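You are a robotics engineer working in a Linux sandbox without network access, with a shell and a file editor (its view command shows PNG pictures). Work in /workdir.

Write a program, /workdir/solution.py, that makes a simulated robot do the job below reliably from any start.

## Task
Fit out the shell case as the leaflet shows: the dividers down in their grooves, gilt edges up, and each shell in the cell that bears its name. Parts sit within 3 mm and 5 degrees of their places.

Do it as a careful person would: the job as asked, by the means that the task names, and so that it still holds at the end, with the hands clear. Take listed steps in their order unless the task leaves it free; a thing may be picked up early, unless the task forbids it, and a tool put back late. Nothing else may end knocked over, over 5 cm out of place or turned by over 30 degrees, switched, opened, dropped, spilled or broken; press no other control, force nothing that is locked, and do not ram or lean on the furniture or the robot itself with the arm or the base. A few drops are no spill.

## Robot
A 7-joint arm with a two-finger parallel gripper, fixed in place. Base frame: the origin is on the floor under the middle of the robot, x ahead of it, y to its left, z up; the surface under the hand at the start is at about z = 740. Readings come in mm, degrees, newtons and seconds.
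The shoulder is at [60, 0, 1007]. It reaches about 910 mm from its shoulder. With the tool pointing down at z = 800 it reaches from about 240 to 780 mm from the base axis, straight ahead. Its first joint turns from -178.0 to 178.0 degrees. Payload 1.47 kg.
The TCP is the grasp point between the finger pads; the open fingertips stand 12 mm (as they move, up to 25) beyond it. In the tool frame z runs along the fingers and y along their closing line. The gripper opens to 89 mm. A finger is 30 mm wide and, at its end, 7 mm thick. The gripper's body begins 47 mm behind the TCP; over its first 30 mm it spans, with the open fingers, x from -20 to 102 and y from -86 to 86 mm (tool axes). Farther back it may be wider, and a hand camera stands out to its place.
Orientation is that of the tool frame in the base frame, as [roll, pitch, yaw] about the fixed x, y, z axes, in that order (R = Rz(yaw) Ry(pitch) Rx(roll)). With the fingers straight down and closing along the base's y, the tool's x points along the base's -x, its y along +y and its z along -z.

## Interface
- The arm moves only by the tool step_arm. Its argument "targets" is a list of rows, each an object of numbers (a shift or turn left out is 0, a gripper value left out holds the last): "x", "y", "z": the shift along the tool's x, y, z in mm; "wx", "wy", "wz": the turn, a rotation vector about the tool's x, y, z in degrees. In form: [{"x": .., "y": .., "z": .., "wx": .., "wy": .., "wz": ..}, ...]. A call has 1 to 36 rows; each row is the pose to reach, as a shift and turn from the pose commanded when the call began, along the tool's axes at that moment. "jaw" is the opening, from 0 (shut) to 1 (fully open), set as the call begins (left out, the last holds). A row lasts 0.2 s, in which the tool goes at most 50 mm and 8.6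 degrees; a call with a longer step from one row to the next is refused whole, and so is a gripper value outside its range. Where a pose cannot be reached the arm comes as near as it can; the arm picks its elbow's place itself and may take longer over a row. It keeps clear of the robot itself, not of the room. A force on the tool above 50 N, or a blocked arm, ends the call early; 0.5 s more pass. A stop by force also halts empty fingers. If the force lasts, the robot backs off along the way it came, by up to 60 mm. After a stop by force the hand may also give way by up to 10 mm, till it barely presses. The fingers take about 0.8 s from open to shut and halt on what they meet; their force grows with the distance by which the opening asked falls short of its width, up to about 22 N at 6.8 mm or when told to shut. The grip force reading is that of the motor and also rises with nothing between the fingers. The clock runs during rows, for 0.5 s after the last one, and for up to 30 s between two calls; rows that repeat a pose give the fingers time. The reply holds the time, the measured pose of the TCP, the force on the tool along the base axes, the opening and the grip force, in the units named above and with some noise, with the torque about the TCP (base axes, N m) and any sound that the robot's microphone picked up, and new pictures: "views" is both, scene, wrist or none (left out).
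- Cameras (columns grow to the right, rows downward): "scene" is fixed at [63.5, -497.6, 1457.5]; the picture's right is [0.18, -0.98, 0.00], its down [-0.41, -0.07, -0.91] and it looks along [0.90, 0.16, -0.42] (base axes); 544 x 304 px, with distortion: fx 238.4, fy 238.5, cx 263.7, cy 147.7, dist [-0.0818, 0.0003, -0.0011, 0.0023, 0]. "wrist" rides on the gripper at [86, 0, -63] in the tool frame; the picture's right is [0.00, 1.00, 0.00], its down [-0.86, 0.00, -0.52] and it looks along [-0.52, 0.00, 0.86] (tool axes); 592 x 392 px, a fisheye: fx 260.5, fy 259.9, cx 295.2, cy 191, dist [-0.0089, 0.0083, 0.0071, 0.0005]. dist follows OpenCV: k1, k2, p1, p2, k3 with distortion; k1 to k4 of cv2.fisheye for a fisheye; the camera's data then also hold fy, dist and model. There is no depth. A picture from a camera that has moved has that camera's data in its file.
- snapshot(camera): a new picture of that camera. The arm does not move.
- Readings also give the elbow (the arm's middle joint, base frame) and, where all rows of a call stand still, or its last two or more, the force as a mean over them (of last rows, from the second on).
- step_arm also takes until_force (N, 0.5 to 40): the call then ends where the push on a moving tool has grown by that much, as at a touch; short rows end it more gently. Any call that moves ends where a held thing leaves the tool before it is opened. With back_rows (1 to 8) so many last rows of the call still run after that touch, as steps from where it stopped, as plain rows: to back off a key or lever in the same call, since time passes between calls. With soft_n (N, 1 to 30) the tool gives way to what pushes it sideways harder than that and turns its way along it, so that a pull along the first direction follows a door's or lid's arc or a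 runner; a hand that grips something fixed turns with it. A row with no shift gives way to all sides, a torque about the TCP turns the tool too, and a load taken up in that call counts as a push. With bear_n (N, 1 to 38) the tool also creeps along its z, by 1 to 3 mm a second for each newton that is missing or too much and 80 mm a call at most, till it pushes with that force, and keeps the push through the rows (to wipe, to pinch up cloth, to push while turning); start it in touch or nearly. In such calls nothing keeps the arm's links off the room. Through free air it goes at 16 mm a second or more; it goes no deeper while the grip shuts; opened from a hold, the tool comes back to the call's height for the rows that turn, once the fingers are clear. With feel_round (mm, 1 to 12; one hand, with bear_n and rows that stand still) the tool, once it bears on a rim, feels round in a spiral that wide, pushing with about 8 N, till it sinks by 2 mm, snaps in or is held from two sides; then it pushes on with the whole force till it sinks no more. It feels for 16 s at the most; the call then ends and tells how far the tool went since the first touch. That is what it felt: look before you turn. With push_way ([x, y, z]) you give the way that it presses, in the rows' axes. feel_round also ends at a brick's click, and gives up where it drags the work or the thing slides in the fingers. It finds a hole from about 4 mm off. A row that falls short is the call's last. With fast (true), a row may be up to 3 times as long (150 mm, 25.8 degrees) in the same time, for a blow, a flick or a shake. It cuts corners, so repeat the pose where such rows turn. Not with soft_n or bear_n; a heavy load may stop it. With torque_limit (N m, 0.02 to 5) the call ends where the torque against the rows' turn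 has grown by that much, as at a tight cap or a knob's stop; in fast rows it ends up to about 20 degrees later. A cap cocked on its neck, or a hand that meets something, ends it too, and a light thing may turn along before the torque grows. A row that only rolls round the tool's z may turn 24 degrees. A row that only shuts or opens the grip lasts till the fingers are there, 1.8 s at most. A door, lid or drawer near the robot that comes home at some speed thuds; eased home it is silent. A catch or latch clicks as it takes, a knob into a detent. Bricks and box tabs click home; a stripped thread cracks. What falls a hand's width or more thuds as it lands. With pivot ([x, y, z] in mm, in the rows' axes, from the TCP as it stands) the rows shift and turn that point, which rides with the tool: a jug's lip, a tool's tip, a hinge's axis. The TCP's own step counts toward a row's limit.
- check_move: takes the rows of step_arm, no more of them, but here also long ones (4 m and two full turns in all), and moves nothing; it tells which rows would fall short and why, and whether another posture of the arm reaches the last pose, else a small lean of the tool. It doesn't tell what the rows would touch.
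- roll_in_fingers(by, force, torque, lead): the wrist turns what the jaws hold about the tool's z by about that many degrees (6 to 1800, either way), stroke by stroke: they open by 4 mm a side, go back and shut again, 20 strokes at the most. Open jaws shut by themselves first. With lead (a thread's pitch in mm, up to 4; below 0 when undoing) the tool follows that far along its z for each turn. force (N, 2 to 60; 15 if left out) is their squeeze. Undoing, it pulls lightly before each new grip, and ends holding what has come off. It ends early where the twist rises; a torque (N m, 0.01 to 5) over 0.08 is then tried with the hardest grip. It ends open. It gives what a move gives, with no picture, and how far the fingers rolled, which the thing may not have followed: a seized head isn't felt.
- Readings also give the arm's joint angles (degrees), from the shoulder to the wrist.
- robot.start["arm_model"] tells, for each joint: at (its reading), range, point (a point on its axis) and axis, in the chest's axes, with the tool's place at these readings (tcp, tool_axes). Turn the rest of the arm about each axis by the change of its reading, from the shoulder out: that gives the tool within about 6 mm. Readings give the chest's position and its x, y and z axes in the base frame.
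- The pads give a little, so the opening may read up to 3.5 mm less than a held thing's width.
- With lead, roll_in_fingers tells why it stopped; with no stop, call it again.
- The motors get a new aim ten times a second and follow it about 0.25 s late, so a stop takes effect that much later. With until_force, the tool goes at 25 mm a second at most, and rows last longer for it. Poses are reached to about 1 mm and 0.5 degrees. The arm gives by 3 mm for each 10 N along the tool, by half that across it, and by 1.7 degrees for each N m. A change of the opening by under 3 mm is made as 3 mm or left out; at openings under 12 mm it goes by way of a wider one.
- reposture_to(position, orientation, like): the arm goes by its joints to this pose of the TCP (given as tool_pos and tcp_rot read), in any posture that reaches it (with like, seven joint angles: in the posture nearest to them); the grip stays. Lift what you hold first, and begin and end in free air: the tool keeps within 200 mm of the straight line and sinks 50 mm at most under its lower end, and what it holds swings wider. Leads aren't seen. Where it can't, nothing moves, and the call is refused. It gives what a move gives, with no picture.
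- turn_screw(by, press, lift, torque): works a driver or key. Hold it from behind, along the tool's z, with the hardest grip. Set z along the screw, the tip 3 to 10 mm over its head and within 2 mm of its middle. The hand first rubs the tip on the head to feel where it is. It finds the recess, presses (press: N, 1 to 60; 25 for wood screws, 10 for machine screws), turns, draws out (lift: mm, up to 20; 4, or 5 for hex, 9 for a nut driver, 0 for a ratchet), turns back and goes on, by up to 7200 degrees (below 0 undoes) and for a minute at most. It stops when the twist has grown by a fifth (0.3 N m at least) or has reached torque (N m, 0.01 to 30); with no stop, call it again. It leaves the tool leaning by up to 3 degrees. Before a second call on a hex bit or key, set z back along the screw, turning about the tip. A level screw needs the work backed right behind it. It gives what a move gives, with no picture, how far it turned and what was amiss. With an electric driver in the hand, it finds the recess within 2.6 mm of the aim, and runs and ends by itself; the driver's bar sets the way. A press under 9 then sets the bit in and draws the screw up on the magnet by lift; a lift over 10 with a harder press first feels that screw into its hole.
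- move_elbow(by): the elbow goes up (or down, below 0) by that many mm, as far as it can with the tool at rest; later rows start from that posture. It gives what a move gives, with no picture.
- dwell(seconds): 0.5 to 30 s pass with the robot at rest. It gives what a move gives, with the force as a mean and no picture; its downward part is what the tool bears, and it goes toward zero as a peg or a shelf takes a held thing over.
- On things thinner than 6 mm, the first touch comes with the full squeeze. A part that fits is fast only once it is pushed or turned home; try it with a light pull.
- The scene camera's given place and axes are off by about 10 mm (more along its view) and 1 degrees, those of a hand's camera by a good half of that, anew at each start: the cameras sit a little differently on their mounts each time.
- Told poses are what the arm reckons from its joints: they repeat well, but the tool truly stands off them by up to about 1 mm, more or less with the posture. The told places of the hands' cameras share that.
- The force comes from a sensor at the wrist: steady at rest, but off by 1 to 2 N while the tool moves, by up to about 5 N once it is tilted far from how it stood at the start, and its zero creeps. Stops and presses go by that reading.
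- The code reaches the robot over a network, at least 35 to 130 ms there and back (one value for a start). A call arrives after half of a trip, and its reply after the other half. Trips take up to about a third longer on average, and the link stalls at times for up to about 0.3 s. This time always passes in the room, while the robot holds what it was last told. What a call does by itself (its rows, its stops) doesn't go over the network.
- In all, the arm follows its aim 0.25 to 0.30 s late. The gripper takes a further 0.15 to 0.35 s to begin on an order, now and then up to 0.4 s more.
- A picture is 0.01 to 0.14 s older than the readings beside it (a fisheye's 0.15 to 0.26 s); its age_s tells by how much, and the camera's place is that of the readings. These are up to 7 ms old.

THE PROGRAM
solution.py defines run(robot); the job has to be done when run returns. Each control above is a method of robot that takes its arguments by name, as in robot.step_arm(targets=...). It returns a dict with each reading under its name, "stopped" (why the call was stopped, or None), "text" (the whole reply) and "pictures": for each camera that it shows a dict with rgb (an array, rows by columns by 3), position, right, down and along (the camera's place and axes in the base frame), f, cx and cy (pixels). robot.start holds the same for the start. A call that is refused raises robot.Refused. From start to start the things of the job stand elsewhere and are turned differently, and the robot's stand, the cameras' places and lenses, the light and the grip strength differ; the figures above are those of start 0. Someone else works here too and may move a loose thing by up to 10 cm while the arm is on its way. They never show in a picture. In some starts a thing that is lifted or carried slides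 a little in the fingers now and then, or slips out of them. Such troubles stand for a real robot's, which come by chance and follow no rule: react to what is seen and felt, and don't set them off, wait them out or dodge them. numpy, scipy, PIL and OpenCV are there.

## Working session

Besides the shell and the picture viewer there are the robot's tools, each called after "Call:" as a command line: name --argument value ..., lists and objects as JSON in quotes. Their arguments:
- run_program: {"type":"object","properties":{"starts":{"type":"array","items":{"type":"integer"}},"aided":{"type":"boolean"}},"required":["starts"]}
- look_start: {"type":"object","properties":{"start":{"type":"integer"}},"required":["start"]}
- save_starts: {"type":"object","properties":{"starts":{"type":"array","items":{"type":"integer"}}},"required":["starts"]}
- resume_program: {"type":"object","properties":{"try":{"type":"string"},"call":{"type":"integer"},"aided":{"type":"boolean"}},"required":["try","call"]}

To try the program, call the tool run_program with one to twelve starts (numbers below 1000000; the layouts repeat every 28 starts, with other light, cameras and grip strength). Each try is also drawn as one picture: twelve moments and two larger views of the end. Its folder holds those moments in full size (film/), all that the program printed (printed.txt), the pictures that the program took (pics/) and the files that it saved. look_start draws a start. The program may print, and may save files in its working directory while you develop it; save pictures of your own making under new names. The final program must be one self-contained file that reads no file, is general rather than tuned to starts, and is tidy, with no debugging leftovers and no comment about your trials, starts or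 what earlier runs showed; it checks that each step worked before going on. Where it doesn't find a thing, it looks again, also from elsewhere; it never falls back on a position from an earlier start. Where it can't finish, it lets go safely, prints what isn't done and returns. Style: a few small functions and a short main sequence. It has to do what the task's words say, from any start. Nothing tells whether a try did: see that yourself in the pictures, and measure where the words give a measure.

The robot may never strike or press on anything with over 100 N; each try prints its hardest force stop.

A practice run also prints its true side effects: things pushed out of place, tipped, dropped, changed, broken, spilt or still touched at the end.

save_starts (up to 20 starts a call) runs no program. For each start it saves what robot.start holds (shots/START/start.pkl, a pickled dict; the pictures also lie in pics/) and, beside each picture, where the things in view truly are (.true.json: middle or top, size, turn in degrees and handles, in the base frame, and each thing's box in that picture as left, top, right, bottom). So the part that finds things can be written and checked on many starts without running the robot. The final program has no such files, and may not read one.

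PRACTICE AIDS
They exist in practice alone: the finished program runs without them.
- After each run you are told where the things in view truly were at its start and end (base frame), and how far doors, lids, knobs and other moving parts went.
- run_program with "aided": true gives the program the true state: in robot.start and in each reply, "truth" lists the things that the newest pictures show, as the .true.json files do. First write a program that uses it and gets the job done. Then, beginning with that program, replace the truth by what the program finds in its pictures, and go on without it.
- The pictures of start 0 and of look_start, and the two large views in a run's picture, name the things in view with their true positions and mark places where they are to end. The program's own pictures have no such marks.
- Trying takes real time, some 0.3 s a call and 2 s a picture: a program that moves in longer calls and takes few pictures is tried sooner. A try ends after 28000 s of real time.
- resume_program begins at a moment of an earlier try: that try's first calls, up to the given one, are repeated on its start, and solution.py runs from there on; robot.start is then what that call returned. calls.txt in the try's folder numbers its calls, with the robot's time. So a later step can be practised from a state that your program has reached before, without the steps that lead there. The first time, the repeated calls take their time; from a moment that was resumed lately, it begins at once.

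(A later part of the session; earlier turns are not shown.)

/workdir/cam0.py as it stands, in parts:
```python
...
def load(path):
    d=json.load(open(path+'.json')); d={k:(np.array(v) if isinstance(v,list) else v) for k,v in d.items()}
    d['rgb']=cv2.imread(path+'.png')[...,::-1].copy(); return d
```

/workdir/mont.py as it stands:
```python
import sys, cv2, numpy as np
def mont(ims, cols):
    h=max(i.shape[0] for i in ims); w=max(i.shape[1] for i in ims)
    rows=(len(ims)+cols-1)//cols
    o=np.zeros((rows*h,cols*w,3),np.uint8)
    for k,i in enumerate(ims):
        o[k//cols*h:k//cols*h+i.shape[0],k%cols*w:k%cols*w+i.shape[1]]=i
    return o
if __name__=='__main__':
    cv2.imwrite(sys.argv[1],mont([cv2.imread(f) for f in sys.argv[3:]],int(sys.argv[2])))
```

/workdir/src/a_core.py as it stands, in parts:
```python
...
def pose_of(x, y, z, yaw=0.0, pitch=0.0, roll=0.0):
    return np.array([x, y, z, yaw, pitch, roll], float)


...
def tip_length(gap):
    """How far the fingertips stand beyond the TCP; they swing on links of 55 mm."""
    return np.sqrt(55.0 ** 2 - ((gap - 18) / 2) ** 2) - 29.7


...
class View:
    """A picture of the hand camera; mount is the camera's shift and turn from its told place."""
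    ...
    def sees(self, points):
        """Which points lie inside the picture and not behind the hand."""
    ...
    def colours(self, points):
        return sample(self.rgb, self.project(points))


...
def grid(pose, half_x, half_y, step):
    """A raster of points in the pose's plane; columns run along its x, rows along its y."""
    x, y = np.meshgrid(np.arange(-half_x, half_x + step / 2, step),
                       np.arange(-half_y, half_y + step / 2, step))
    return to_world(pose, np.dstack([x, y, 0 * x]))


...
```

Call:
run_program --starts '[1,2,3,4,5,7,9,13,15,17,25,27]' --aided true

```text
start 1: the program ran to its end; ended at 95 s after 58 calls; force stops 0; side effects: none; picture: runs/007_start1/film.png
truly, at the start (base frame, mm): shell case middle [568.0, 157.0, 757.0], turned 173.0 degrees; long divider middle [578.0, 493.0, 760.0], turned 4.0 degrees; long divider middle [582.0, 445.0, 760.0], turned 4.0 degrees; short divider middle [586.0, 397.0, 760.0], turned 4.0 degrees; short divider middle [589.0, 349.0, 760.0], turned 4.0 degrees; small scallop shell middle [540.0, -251.0, 747.0], turned -96.0 degrees; small whelk shell middle [715.0, -43.0, 753.0], turned 41.0 degrees; small cockle shell middle [380.0, -157.0, 750.0], turned -125.0 degrees; small cowrie shell middle [316.0, -18.0, 750.0], turned 74.0 degrees; small red starfish middle [756.0, 55.0, 747.0], turned 7.0 degrees; small moon snail shell middle [637.0, -19.0, 750.0], turned 155.0 degrees; small turret shell middle [642.0, -120.0, 749.0], turned 61.0 degrees; small urchin shell middle [319.0, 72.0, 751.0], turned 147.0 degrees; small olive shell middle [444.0, -80.0, 750.0], turned -148.0 degrees
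truly, at the end (base frame, mm): shell case middle [568.0, 157.0, 757.0], turned 173.0 degrees; long divider middle [578.0, 493.0, 760.0], turned 4.0 degrees; long divider middle [582.0, 445.0, 760.0], turned 4.0 degrees; short divider middle [586.0, 397.0, 760.0], turned 4.0 degrees; short divider middle [589.0, 349.0, 760.0], turned 4.0 degrees; small scallop shell middle [540.0, -251.0, 747.0], turned -96.0 degrees; small whelk shell middle [715.0, -43.0, 753.0], turned 41.0 degrees; small cockle shell middle [380.0, -157.0, 750.0], turned -125.0 degrees; small cowrie shell middle [316.0, -18.0, 750.0], turned 74.0 degrees; small red starfish middle [756.0, 55.0, 747.0], turned 7.0 degrees; small moon snail shell middle [637.0, -19.0, 750.0], turned 155.0 degrees; small turret shell middle [642.0, -120.0, 749.0], turned 61.0 degrees; small urchin shell middle [319.0, 72.0, 751.0], turned 147.0 degrees; small olive shell middle [444.0, -80.0, 750.0], turned -148.0 degrees

start 2: the program ran to its end; ended at 94 s after 60 calls; force stops 0; side effects: none; picture: runs/007_start2/film.png
truly, at the start (base frame, mm): shell case middle [625.0, 142.0, 757.0], turned -170.0 degrees; long divider middle [548.0, 547.0, 760.0], turned 18.0 degrees; long divider middle [562.0, 501.0, 760.0], turned 18.0 degrees; short divider middle [577.0, 455.0, 760.0], turned 18.0 degrees; short divider middle [592.0, 410.0, 760.0], turned 18.0 degrees; small scallop shell middle [311.0, 7.0, 747.0], turned -125.0 degrees; small whelk shell middle [485.0, -270.0, 753.0], turned 30.0 degrees; small cockle shell middle [538.0, -41.0, 750.0], turned 31.0 degrees; small cowrie shell middle [351.0, 102.0, 750.0], turned 43.0 degrees; small red starfish middle [699.0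, -137.0, 747.0], turned 157.0 degrees; small moon snail shell middle [717.0, -44.0, 750.0], turned -50.0 degrees; small turret shell middle [571.0, -154.0, 749.0], turned 20.0 degrees; small urchin shell middle [377.0, -206.0, 751.0], turned -112.0 degrees; small olive shell middle [422.0, 161.0, 750.0], turned 124.0 degrees
truly, at the end (base frame, mm): shell case middle [625.0, 142.0, 757.0], turned -170.0 degrees; long divider middle [548.0, 547.0, 760.0], turned 18.0 degrees; long divider middle [562.0, 501.0, 760.0], turned 18.0 degrees; short divider middle [577.0, 455.0, 760.0], turned 18.0 degrees; short divider middle [592.0, 410.0, 760.0], turned 18.0 degrees; small scallop shell middle [311.0, 7.0, 747.0], turned -125.0 degrees; small whelk shell middle [485.0, -270.0, 753.0], turned 30.0 degrees; small cockle shell middle [538.0, -41.0, 750.0], turned 31.0 degrees; small cowrie shell middle [351.0, 102.0, 750.0], turned 43.0 degrees; small red starfish middle [699.0, -137.0, 747.0], turned 157.0 degrees; small moon snail shell middle [717.0, -44.0, 750.0], turned -50.0 degrees; small turret shell middle [571.0, -154.0, 749.0], turned 20.0 degrees; small urchin shell middle [377.0, -206.0, 751.0], turned -112.0 degrees; small olive shell middle [422.0, 161.0, 750.0], turned 124.0 degrees

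start 3: the program ran to its end; ended at 90 s after 62 calls; force stops 0; side effects: none; picture: runs/007_start3/film.png
truly, at the start (base frame, mm): shell case middle [388.0, 73.0, 757.0], turned 94.0 degrees; long divider middle [676.0, 465.0, 760.0], turned -6.0 degrees; long divider middle [671.0, 418.0, 760.0], turned -6.0 degrees; short divider middle [666.0, 370.0, 760.0], turned -6.0 degrees; short divider middle [661.0, 322.0, 760.0], turned -6.0 degrees; small scallop shell middle [584.0, -152.0, 747.0], turned -13.0 degrees; small whelk shell middle [731.0, -47.0, 753.0], turned -115.0 degrees; small cockle shell middle [650.0, -41.0, 750.0], turned 86.0 degrees; small cowrie shell middle [366.0, -133.0, 750.0], turned -11.0 degrees; small red starfish middle [677.0, 69.0, 747.0], turned 119.0 degrees; small moon snail shell middle [448.0, -138.0, 750.0], turned -94.0 degrees; small turret shell middle [678.0, -151.0, 749.0], turned 151.0 degrees; small urchin shell middle [574.0, 78.0, 751.0], turned -41.0 degrees; small olive shell middle [597.0, -271.0, 750.0], turned 42.0 degrees
truly, at the end (base frame, mm): shell case middle [388.0, 73.0, 757.0], turned 94.0 degrees; long divider middle [676.0, 465.0, 760.0], turned -6.0 degrees; long divider middle [671.0, 418.0, 760.0], turned -6.0 degrees; short divider middle [666.0, 370.0, 760.0], turned -6.0 degrees; short divider middle [661.0, 322.0, 760.0], turned -6.0 degrees; small scallop shell middle [584.0, -152.0, 747.0], turned -13.0 degrees; small whelk shell middle [731.0, -47.0, 753.0], turned -115.0 degrees; small cockle shell middle [650.0, -41.0, 750.0], turned 86.0 degrees; small cowrie shell middle [366.0, -133.0, 750.0], turned -11.0 degrees; small red starfish middle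 [677.0, 69.0, 747.0], turned 119.0 degrees; small moon snail shell middle [448.0, -138.0, 750.0], turned -94.0 degrees; small turret shell middle [678.0, -151.0, 749.0], turned 151.0 degrees; small urchin shell middle [574.0, 78.0, 751.0], turned -41.0 degrees; small olive shell middle [597.0, -271.0, 750.0], turned 42.0 degrees; teal mug middle [894.0, -386.0, 786.0], turned -110.0 degrees

start 4: the program ran to its end; ended at 94 s after 61 calls; force stops 0; side effects: none; picture: runs/007_start4/film.png
truly, at the start (base frame, mm): shell case middle [596.0, 304.0, 757.0], turned -92.0 degrees; long divider middle [602.0, 646.0, 760.0], turned -32.0 degrees; long divider middle [577.0, 605.0, 760.0], turned -32.0 degrees; short divider middle [552.0, 564.0, 760.0], turned -32.0 degrees; short divider middle [527.0, 523.0, 760.0], turned -32.0 degrees; small scallop shell middle [349.0, -36.0, 747.0], turned 134.0 degrees; small whelk shell middle [540.0, 136.0, 753.0], turned 171.0 degrees; small cockle shell middle [761.0, 15.0, 750.0], turned -138.0 degrees; small cowrie shell middle [364.0, 79.0, 750.0], turned -135.0 degrees; small red starfish middle [718.0, 116.0, 747.0], turned -45.0 degrees; small moon snail shell middle [496.0, 72.0, 750.0], turned -105.0 degrees; small turret shell middle [679.0, -57.0, 749.0], turned 173.0 degrees; small urchin shell middle [580.0, 65.0, 751.0], turned 79.0 degrees; small olive shell middle [428.0, 213.0, 750.0], turned 91.0 degrees
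truly, at the end (base frame, mm): shell case middle [596.0, 304.0, 757.0], turned -92.0 degrees; long divider middle [602.0, 646.0, 760.0], turned -32.0 degrees; long divider middle [577.0, 605.0, 760.0], turned -32.0 degrees; short divider middle [552.0, 564.0, 760.0], turned -32.0 degrees; short divider middle [527.0, 523.0, 760.0], turned -32.0 degrees; small scallop shell middle [349.0, -36.0, 747.0], turned 134.0 degrees; small whelk shell middle [540.0, 136.0, 753.0], turned 171.0 degrees; small cockle shell middle [761.0, 15.0, 750.0], turned -138.0 degrees; small cowrie shell middle [364.0, 79.0, 750.0], turned -135.0 degrees; small red starfish middle [718.0, 116.0, 747.0], turned -45.0 degrees; small moon snail shell middle [496.0, 72.0, 750.0], turned -105.0 degrees; small turret shell middle [679.0, -57.0, 749.0], turned 173.0 degrees; small urchin shell middle [580.0, 65.0, 751.0], turned 79.0 degrees; small olive shell middle [428.0, 213.0, 750.0], turned 91.0 degrees

start 5: the program ran to its end; ended at 94 s after 62 calls; force stops 0; side effects: none; picture: runs/007_start5/film.png
truly, at the start (base frame, mm): shell case middle [495.0, 272.0, 757.0], turned -180.0 degrees; long divider middle [440.0, 593.0, 760.0], turned -3.0 degrees; long divider middle [437.0, 545.0, 760.0], turned -3.0 degrees; short divider middle [435.0, 498.0, 760.0], turned -3.0 degrees; short divider middle [432.0, 450.0, 760.0], turned -3.0 degrees; small scallop shell middle [470.0, -87.0, 747.0], turned -52.0 degrees; small whelk shell middle [678.0, 197.0, 753.0], turned -118.0 degrees; small cockle shell middle [643.0, 48.0, 750.0], turned 84.0 degrees; small cowrie shell middle [383.0, 10.0, 750.0], turned -73.0 degrees; small red starfish middle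 [750.0, -18.0, 747.0], turned 170.0 degrees; small moon snail shell middle [555.0, 23.0, 750.0], turned 80.0 degrees; small turret shell middle [703.0, 98.0, 749.0], turned 86.0 degrees; small urchin shell middle [566.0, -166.0, 751.0], turned 41.0 degrees; small olive shell middle [441.0, 87.0, 750.0], turned -111.0 degrees; divider block middle [436.0, 522.0, 747.0], turned -3.0 degrees; shell case leaflet middle [888.0, 267.0, 873.0], turned -90.0 degrees
truly, at the end (base frame, mm): shell case middle [495.0, 272.0, 757.0], turned -180.0 degrees; long divider middle [440.0, 593.0, 760.0], turned -3.0 degrees; long divider middle [437.0, 545.0, 760.0], turned -3.0 degrees; short divider middle [435.0, 498.0, 760.0], turned -3.0 degrees; short divider middle [432.0, 450.0, 760.0], turned -3.0 degrees; small scallop shell middle [470.0, -87.0, 747.0], turned -52.0 degrees; small cockle shell middle [643.0, 48.0, 750.0], turned 84.0 degrees; small cowrie shell middle [383.0, 10.0, 750.0], turned -73.0 degrees; small red starfish middle [750.0, -18.0, 747.0], turned 170.0 degrees; small moon snail shell middle [555.0, 23.0, 750.0], turned 80.0 degrees; small turret shell middle [703.0, 98.0, 749.0], turned 86.0 degrees; small urchin shell middle [566.0, -166.0, 751.0], turned 41.0 degrees; small olive shell middle [441.0, 87.0, 750.0], turned -111.0 degrees; teal mug middle [894.0, -236.0, 786.0], turned -110.0 degrees

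start 7: the program ran to its end; ended at 92 s after 62 calls; force stops 0; side effects: none; picture: runs/007_start7/film.png
truly, at the start (base frame, mm): shell case middle [605.0, 0.0, 757.0], turned -90.0 degrees; long divider middle [553.0, 331.0, 760.0], turned 8.0 degrees; long divider middle [560.0, 283.0, 760.0], turned 8.0 degrees; short divider middle [567.0, 236.0, 760.0], turned 8.0 degrees; short divider middle [574.0, 188.0, 760.0], turned 8.0 degrees; small scallop shell middle [830.0, -319.0, 747.0], turned -6.0 degrees; small whelk shell middle [630.0, -299.0, 753.0], turned 5.0 degrees; small cockle shell middle [795.0, -186.0, 750.0], turned 119.0 degrees; small cowrie shell middle [399.0, -282.0, 750.0], turned -137.0 degrees; small red starfish middle [679.0, -204.0, 747.0], turned 78.0 degrees; small moon snail shell middle [759.0, -388.0, 750.0], turned -11.0 degrees; small turret shell middle [425.0, -83.0, 749.0], turned -41.0 degrees; small urchin shell middle [562.0, -360.0, 751.0], turned -156.0 degrees; small olive shell middle [772.0, -87.0, 750.0], turned -34.0 degrees
truly, at the end (base frame, mm): shell case middle [605.0, 0.0, 757.0], turned -90.0 degrees; long divider middle [553.0, 331.0, 760.0], turned 8.0 degrees; long divider middle [560.0, 283.0, 760.0], turned 8.0 degrees; short divider middle [567.0, 236.0, 760.0], turned 8.0 degrees; short divider middle [574.0, 188.0, 760.0], turned 8.0 degrees; small scallop shell middle [830.0, -319.0, 747.0], turned -6.0 degrees; small whelk shell middle [630.0, -299.0, 753.0], turned 5.0 degrees; small cockle shell middle [795.0, -186.0, 750.0], turned 119.0 degrees; small cowrie shell middle [399.0, -282.0, 750.0], turned -137.0 degrees; small red starfish middle [679.0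, -204.0, 747.0], turned 78.0 degrees; small moon snail shell middle [759.0, -388.0, 750.0], turned -11.0 degrees; small turret shell middle [425.0, -83.0, 749.0], turned -41.0 degrees; small urchin shell middle [562.0, -360.0, 751.0], turned -156.0 degrees; small olive shell middle [772.0, -87.0, 750.0], turned -34.0 degrees

start 9: the program ran to its end; ended at 92 s after 61 calls; force stops 0; side effects: none; picture: runs/007_start9/film.png
truly, at the start (base frame, mm): shell case middle [541.0, 297.0, 757.0], turned -97.0 degrees; long divider middle [505.0, 659.0, 760.0], turned 4.0 degrees; long divider middle [508.0, 611.0, 760.0], turned 4.0 degrees; short divider middle [511.0, 563.0, 760.0], turned 4.0 degrees; short divider middle [515.0, 515.0, 760.0], turned 4.0 degrees; small scallop shell middle [728.0, 305.0, 747.0], turned -166.0 degrees; small whelk shell middle [326.0, -125.0, 753.0], turned 5.0 degrees; small cockle shell middle [536.0, -38.0, 750.0], turned 157.0 degrees; small cowrie shell middle [721.0, -121.0, 750.0], turned 121.0 degrees; small red starfish middle [455.0, 8.0, 747.0], turned -106.0 degrees; small moon snail shell middle [727.0, 146.0, 750.0], turned 61.0 degrees; small turret shell middle [713.0, 41.0, 749.0], turned 101.0 degrees; small urchin shell middle [553.0, 105.0, 751.0], turned 61.0 degrees; small olive shell middle [622.0, -92.0, 750.0], turned 27.0 degrees
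truly, at the end (base frame, mm): shell case middle [541.0, 297.0, 757.0], turned -97.0 degrees; short divider middle [511.0, 563.0, 760.0], turned 4.0 degrees; short divider middle [515.0, 515.0, 760.0], turned 4.0 degrees; small scallop shell middle [728.0, 305.0, 747.0], turned -166.0 degrees; small whelk shell middle [326.0, -125.0, 753.0], turned 5.0 degrees; small cockle shell middle [536.0, -38.0, 750.0], turned 157.0 degrees; small cowrie shell middle [721.0, -121.0, 750.0], turned 121.0 degrees; small red starfish middle [455.0, 8.0, 747.0], turned -106.0 degrees; small moon snail shell middle [727.0, 146.0, 750.0], turned 61.0 degrees; small turret shell middle [713.0, 41.0, 749.0], turned 101.0 degrees; small urchin shell middle [553.0, 105.0, 751.0], turned 61.0 degrees; small olive shell middle [622.0, -92.0, 750.0], turned 27.0 degrees

start 13: the program ran to its end; ended at 99 s after 62 calls; force stops 0; side effects: none; picture: runs/007_start13/film.png
truly, at the start (base frame, mm): shell case middle [463.0, 261.0, 757.0], turned 180.0 degrees; long divider middle [483.0, 593.0, 760.0], turned 26.0 degrees; long divider middle [504.0, 550.0, 760.0], turned 26.0 degrees; short divider middle [525.0, 507.0, 760.0], turned 26.0 degrees; short divider middle [547.0, 464.0, 760.0], turned 26.0 degrees; small scallop shell middle [730.0, -56.0, 747.0], turned -25.0 degrees; small whelk shell middle [702.0, 372.0, 753.0], turned -48.0 degrees; small cockle shell middle [647.0, -150.0, 750.0], turned 111.0 degrees; small cowrie shell middle [395.0, 54.0, 750.0], turned 9.0 degrees; small red starfish middle [614.0, 47.0, 747.0], turned -92.0 degrees; small moon snail shell middle [735.0, 91.0, 750.0], turned 23.0 degrees; small turret shell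 middle [515.0, -78.0, 749.0], turned -161.0 degrees; small urchin shell middle [502.0, -152.0, 751.0], turned 68.0 degrees; small olive shell middle [529.0, 31.0, 750.0], turned -123.0 degrees
truly, at the end (base frame, mm): shell case middle [375.0, 240.0, 757.0], turned 179.0 degrees; long divider middle [483.0, 593.0, 760.0], turned 26.0 degrees; long divider middle [504.0, 550.0, 760.0], turned 26.0 degrees; short divider middle [525.0, 507.0, 760.0], turned 26.0 degrees; short divider middle [547.0, 464.0, 760.0], turned 26.0 degrees; small scallop shell middle [730.0, -56.0, 747.0], turned -25.0 degrees; small whelk shell middle [702.0, 372.0, 753.0], turned -48.0 degrees; small cockle shell middle [647.0, -150.0, 750.0], turned 111.0 degrees; small cowrie shell middle [395.0, 54.0, 750.0], turned 9.0 degrees; small red starfish middle [614.0, 47.0, 747.0], turned -92.0 degrees; small moon snail shell middle [735.0, 91.0, 750.0], turned 23.0 degrees; small turret shell middle [515.0, -78.0, 749.0], turned -161.0 degrees; small urchin shell middle [502.0, -152.0, 751.0], turned 68.0 degrees; small olive shell middle [529.0, 31.0, 750.0], turned -123.0 degrees

start 15: the program ran to its end; ended at 97 s after 62 calls; force stops 0; side effects: none; picture: runs/007_start15/film.png
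truly, at the start (base frame, mm): shell case middle [567.0, -1.0, 757.0], turned -84.0 degrees; long divider middle [588.0, 369.0, 760.0], turned 18.0 degrees; long divider middle [603.0, 323.0, 760.0], turned 18.0 degrees; short divider middle [618.0, 278.0, 760.0], turned 18.0 degrees; short divider middle [633.0, 232.0, 760.0], turned 18.0 degrees; small scallop shell middle [480.0, -447.0, 747.0], turned -18.0 degrees; small whelk shell middle [571.0, -219.0, 753.0], turned 49.0 degrees; small cockle shell middle [394.0, -111.0, 750.0], turned 109.0 degrees; small cowrie shell middle [721.0, -431.0, 750.0], turned -16.0 degrees; small red starfish middle [664.0, -258.0, 747.0], turned 163.0 degrees; small moon snail shell middle [787.0, -332.0, 750.0], turned -173.0 degrees; small turret shell middle [772.0, -237.0, 749.0], turned -22.0 degrees; small urchin shell middle [363.0, -218.0, 751.0], turned -117.0 degrees; small olive shell middle [800.0, -110.0, 750.0], turned 15.0 degrees; divider block middle [611.0, 300.0, 747.0], turned 18.0 degrees
truly, at the end (base frame, mm): shell case middle [567.0, -1.0, 757.0], turned -84.0 degrees; long divider middle [588.0, 369.0, 760.0], turned 18.0 degrees; long divider middle [603.0, 323.0, 760.0], turned 18.0 degrees; short divider middle [618.0, 278.0, 760.0], turned 18.0 degrees; short divider middle [633.0, 232.0, 760.0], turned 18.0 degrees; small scallop shell middle [480.0, -447.0, 747.0], turned -18.0 degrees; small whelk shell middle [571.0, -219.0, 753.0], turned 49.0 degrees; small cockle shell middle [394.0, -111.0, 750.0], turned 109.0 degrees; small cowrie shell middle [721.0, -431.0, 750.0], turned -16.0 degrees; small red starfish middle [664.0, -258.0, 747.0], turned 163.0 degrees; small moon snail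 shell middle [787.0, -332.0, 750.0], turned -173.0 degrees; small turret shell middle [772.0, -237.0, 749.0], turned -22.0 degrees; small urchin shell middle [363.0, -218.0, 751.0], turned -117.0 degrees

start 17: the program ran to its end; ended at 99 s after 62 calls; force stops 0; side effects: none; picture: runs/007_start17/film.png
truly, at the start (base frame, mm): shell case middle [560.0, 146.0, 757.0], turned -88.0 degrees; long divider middle [505.0, 494.0, 760.0], turned 26.0 degrees; long divider middle [526.0, 451.0, 760.0], turned 26.0 degrees; short divider middle [547.0, 408.0, 760.0], turned 26.0 degrees; short divider middle [568.0, 365.0, 760.0], turned 26.0 degrees; small scallop shell middle [275.0, 98.0, 747.0], turned -64.0 degrees; small whelk shell middle [739.0, 207.0, 753.0], turned 81.0 degrees; small cockle shell middle [435.0, -242.0, 750.0], turned -145.0 degrees; small cowrie shell middle [625.0, -126.0, 750.0], turned 67.0 degrees; small red starfish middle [741.0, -56.0, 747.0], turned 154.0 degrees; small moon snail shell middle [746.0, 39.0, 750.0], turned 72.0 degrees; small turret shell middle [465.0, -75.0, 749.0], turned -144.0 degrees; small urchin shell middle [543.0, -49.0, 751.0], turned -37.0 degrees; small olive shell middle [263.0, -44.0, 750.0], turned 80.0 degrees
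truly, at the end (base frame, mm): shell case middle [560.0, 146.0, 757.0], turned -88.0 degrees; long divider middle [505.0, 494.0, 760.0], turned 26.0 degrees; long divider middle [526.0, 451.0, 760.0], turned 26.0 degrees; short divider middle [547.0, 408.0, 760.0], turned 26.0 degrees; short divider middle [568.0, 365.0, 760.0], turned 26.0 degrees; small scallop shell middle [275.0, 98.0, 747.0], turned -64.0 degrees; small whelk shell middle [739.0, 207.0, 753.0], turned 81.0 degrees; small cockle shell middle [435.0, -242.0, 750.0], turned -145.0 degrees; small cowrie shell middle [625.0, -126.0, 750.0], turned 67.0 degrees; small red starfish middle [741.0, -56.0, 747.0], turned 154.0 degrees; small moon snail shell middle [746.0, 39.0, 750.0], turned 72.0 degrees; small turret shell middle [465.0, -75.0, 749.0], turned -144.0 degrees; small urchin shell middle [543.0, -49.0, 751.0], turned -37.0 degrees; small olive shell middle [263.0, -44.0, 750.0], turned 80.0 degrees

start 25: the program ran to its end; ended at 90 s after 60 calls; force stops 0; side effects: none; picture: runs/007_start25/film.png
truly, at the start (base frame, mm): shell case middle [509.0, 200.0, 757.0], turned -89.0 degrees; long divider middle [590.0, 538.0, 760.0], turned -8.0 degrees; long divider middle [584.0, 490.0, 760.0], turned -8.0 degrees; short divider middle [577.0, 443.0, 760.0], turned -8.0 degrees; short divider middle [570.0, 395.0, 760.0], turned -8.0 degrees; small scallop shell middle [580.0, -58.0, 747.0], turned -3.0 degrees; small whelk shell middle [761.0, -19.0, 753.0], turned 91.0 degrees; small cockle shell middle [305.0, -82.0, 750.0], turned 127.0 degrees; small cowrie shell middle [836.0, 30.0, 750.0], turned 158.0 degrees; small red starfish middle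 [668.0, 102.0, 747.0], turned -175.0 degrees; small moon snail shell middle [690.0, -26.0, 750.0], turned -161.0 degrees; small turret shell middle [850.0, -127.0, 749.0], turned -69.0 degrees; small urchin shell middle [550.0, -207.0, 751.0], turned 154.0 degrees; small olive shell middle [447.0, -54.0, 750.0], turned 170.0 degrees; divider block middle [580.0, 466.0, 747.0], turned -8.0 degrees
truly, at the end (base frame, mm): shell case middle [509.0, 200.0, 757.0], turned -89.0 degrees; long divider middle [590.0, 538.0, 760.0], turned -8.0 degrees; long divider middle [584.0, 490.0, 760.0], turned -8.0 degrees; short divider middle [577.0, 443.0, 760.0], turned -8.0 degrees; short divider middle [570.0, 395.0, 760.0], turned -8.0 degrees; small scallop shell middle [580.0, -58.0, 747.0], turned -3.0 degrees; small whelk shell middle [761.0, -19.0, 753.0], turned 91.0 degrees; small cockle shell middle [305.0, -82.0, 750.0], turned 127.0 degrees; small cowrie shell middle [836.0, 30.0, 750.0], turned 158.0 degrees; small red starfish middle [668.0, 102.0, 747.0], turned -175.0 degrees; small moon snail shell middle [690.0, -26.0, 750.0], turned -161.0 degrees; small turret shell middle [850.0, -127.0, 749.0], turned -69.0 degrees; small urchin shell middle [550.0, -207.0, 751.0], turned 154.0 degrees; small olive shell middle [447.0, -54.0, 750.0], turned 170.0 degrees; teal mug middle [894.0, -336.0, 786.0], turned -110.0 degrees

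start 27: the program ran to its end; ended at 94 s after 62 calls; force stops 0; side effects: none; picture: runs/007_start27/film.png
truly, at the start (base frame, mm): shell case middle [629.0, 5.0, 757.0], turned -89.0 degrees; long divider middle [670.0, 333.0, 760.0], turned 2.0 degrees; long divider middle [672.0, 285.0, 760.0], turned 2.0 degrees; short divider middle [673.0, 237.0, 760.0], turned 2.0 degrees; short divider middle [675.0, 189.0, 760.0], turned 2.0 degrees; small scallop shell middle [641.0, -320.0, 747.0], turned -36.0 degrees; small whelk shell middle [748.0, -177.0, 753.0], turned 179.0 degrees; small cockle shell middle [521.0, -193.0, 750.0], turned -23.0 degrees; small cowrie shell middle [637.0, -400.0, 750.0], turned -158.0 degrees; small red starfish middle [647.0, -221.0, 747.0], turned -93.0 degrees; small moon snail shell middle [353.0, -216.0, 750.0], turned 176.0 degrees; small turret shell middle [428.0, -228.0, 749.0], turned -163.0 degrees; small urchin shell middle [447.0, -431.0, 751.0], turned 88.0 degrees; small olive shell middle [755.0, -240.0, 750.0], turned 163.0 degrees
truly, at the end (base frame, mm): shell case middle [629.0, 5.0, 757.0], turned -89.0 degrees; long divider middle [670.0, 333.0, 760.0], turned 2.0 degrees; long divider middle [672.0, 285.0, 760.0], turned 2.0 degrees; short divider middle [673.0, 237.0, 760.0], turned 2.0 degrees; short divider middle [675.0, 189.0, 760.0], turned 2.0 degrees; small scallop shell middle [641.0, -320.0, 747.0], turned -36.0 degrees; small whelk shell middle [748.0, -177.0, 753.0], turned 179.0 degrees; small cockle shell middle [521.0, -193.0, 750.0], turned -23.0 degrees; small cowrie shell middle [637.0, -400.0, 750.0], turned -158.0 degrees; small red starfish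 middle [647.0, -221.0, 747.0], turned -93.0 degrees; small moon snail shell middle [353.0, -216.0, 750.0], turned 176.0 degrees; small turret shell middle [428.0, -228.0, 749.0], turned -163.0 degrees; small urchin shell middle [447.0, -431.0, 751.0], turned 88.0 degrees; small olive shell middle [755.0, -240.0, 750.0], turned 163.0 degrees
```

```bash
cd /workdir
cat > ds.py <<'E'
import pickle,glob,numpy as np,cv2
from mont import mont
STARTS=[1,2,3,4,5,7,9,13,15,17,25,27]
def log(s,run='007'): return pickle.load(open(f'runs/{run}_start{s}/log.pkl','rb'))
def pics(L,tag): return [r for t,r in L if t!='start' and tag in t[1]]
def save(name,ims,cols): cv2.imwrite(f'view/{name}.png',mont([np.clip(i,0,255).astype(np.uint8) if i.ndim==3 else cv2.cvtColor(np.clip(i,0,255).astype(np.uint8),cv2.COLOR_GRAY2RGB) for i in ims],cols)[...,::-1])
def alltruth(L):
    T={}
    for t,r in L:
        for q in r.get('truth',[]): T.setdefault(q['name'],q)
    return T
E
python3 - <<'E'
from ds import *
exec(open('src/a_core.py').read())
for s in STARTS:
    L=log(s); T=alltruth(L); print(s,[(k[-7:],v['centre'][:2],v['yaw']) for k,v in T.items() if 'leaf' in k or 'mug' in k], set(T)-set(alltruth(log(1))), open(f'runs/007_start{s}/printed.txt').read()[:200])
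print(T['teal mug'] if 'teal mug' in T else '')
L=log(13); print([(t[0],t[1][0],[q['centre'] for q in r['truth'] if q['name']=='shell case']) for t,r in L[1:]])
ims=[]
for s in (7,9):
    for r in pics(log(s),'survey'):
        v=View(r,np.zeros(6)); G=grid(pose_of(600,100,740),450,650,3); im=v.colours(G)*(.4+.6*v.sees(G))[...,None]; ims.append(im[::-1])
save('a',ims,6)
E
```

```text
1 [('eal mug', [894.0, -386.0], -110.0), ('leaflet', [906.0, 158.0], -87.0)] set() 
2 [('eal mug', [894.0, -336.0], -110.0), ('leaflet', [909.0, 211.0], -88.0)] set() 
3 [('eal mug', [894.0, -386.0], -110.0), ('leaflet', [892.0, 123.0], -87.0)] set() 
4 [('eal mug', [894.0, -236.0], -110.0), ('leaflet', [892.0, 308.0], -91.0)] set() 
5 [('leaflet', [888.0, 267.0], -90.0), ('eal mug', [894.0, -236.0], -110.0)] set() 
7 [('leaflet', [955.0, -54.0], -91.0), ('eal mug', [944.0, -536.0], -110.0)] set() 
9 [('eal mug', [894.0, -236.0], -110.0), ('leaflet', [909.0, 312.0], -89.0)] set() 
13 [('leaflet', [948.0, 238.0], -93.0), ('eal mug', [944.0, -286.0], -110.0)] set() 
15 [('leaflet', [955.0, -2.0], -89.0), ('eal mug', [944.0, -536.0], -110.0)] set() 
17 [('eal mug', [894.0, -386.0], -110.0), ('leaflet', [904.0, 106.0], -88.0)] set() 
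25 [('eal mug', [894.0, -336.0], -110.0), ('leaflet', [884.0, 308.0], -92.0)] set() 
27 [('leaflet', [955.0, -69.0], -87.0), ('eal mug', [944.0, -536.0], -110.0)] set() 
{'name': 'teal mug', 'centre': [944.0, -536.0, 786.0], 'size': [116.0, 79.0, 92.0], 'yaw': -110.0, 'tilt': 0, 'foot_top_z': [740.0, 832.0]}
[(3, 'run', [[463.0, 261.0, 757.0]]), (5, 'run', [[463.0, 261.0, 757.0]]), (7, 'run', [[463.0, 261.0, 757.0]]), (9, 'run', [[463.0, 261.0, 757.0]]), (11, 'run', [[463.0, 261.0, 757.0]]), (13, 'run', [[463.0, 261.0, 757.0]]), (15, 'run', [[463.0, 261.0, 757.0]]), (17, 'run', [[463.0, 261.0, 757.0]]), (19, 'run', [[375.0, 240.0, 757.0]]), (21, 'run', [[375.0, 240.0, 757.0]]), (23, 'run', [[375.0, 240.0, 757.0]]), (25, 'run', [[375.0, 240.0, 757.0]]), (27, 'run', [[375.0, 240.0, 757.0]]), (30, 'run', [[375.0, 240.0, 757.0]]), (34, 'run', [[375.0, 240.0, 757.0]]), (38, 'run', [[375.0, 240.0, 757.0]]), (42, 'run', [[375.0, 240.0, 757.0]]), (46, 'run', [[375.0, 240.0, 757.0]]), (50, 'run', [[375.0, 240.0, 757.0]]), (54, 'run', [[375.0, 240.0, 757.0]]), (58, 'run', [[375.0, 240.0, 757.0]]), (62, 'run', [[375.0, 240.0, 757.0]])]
```

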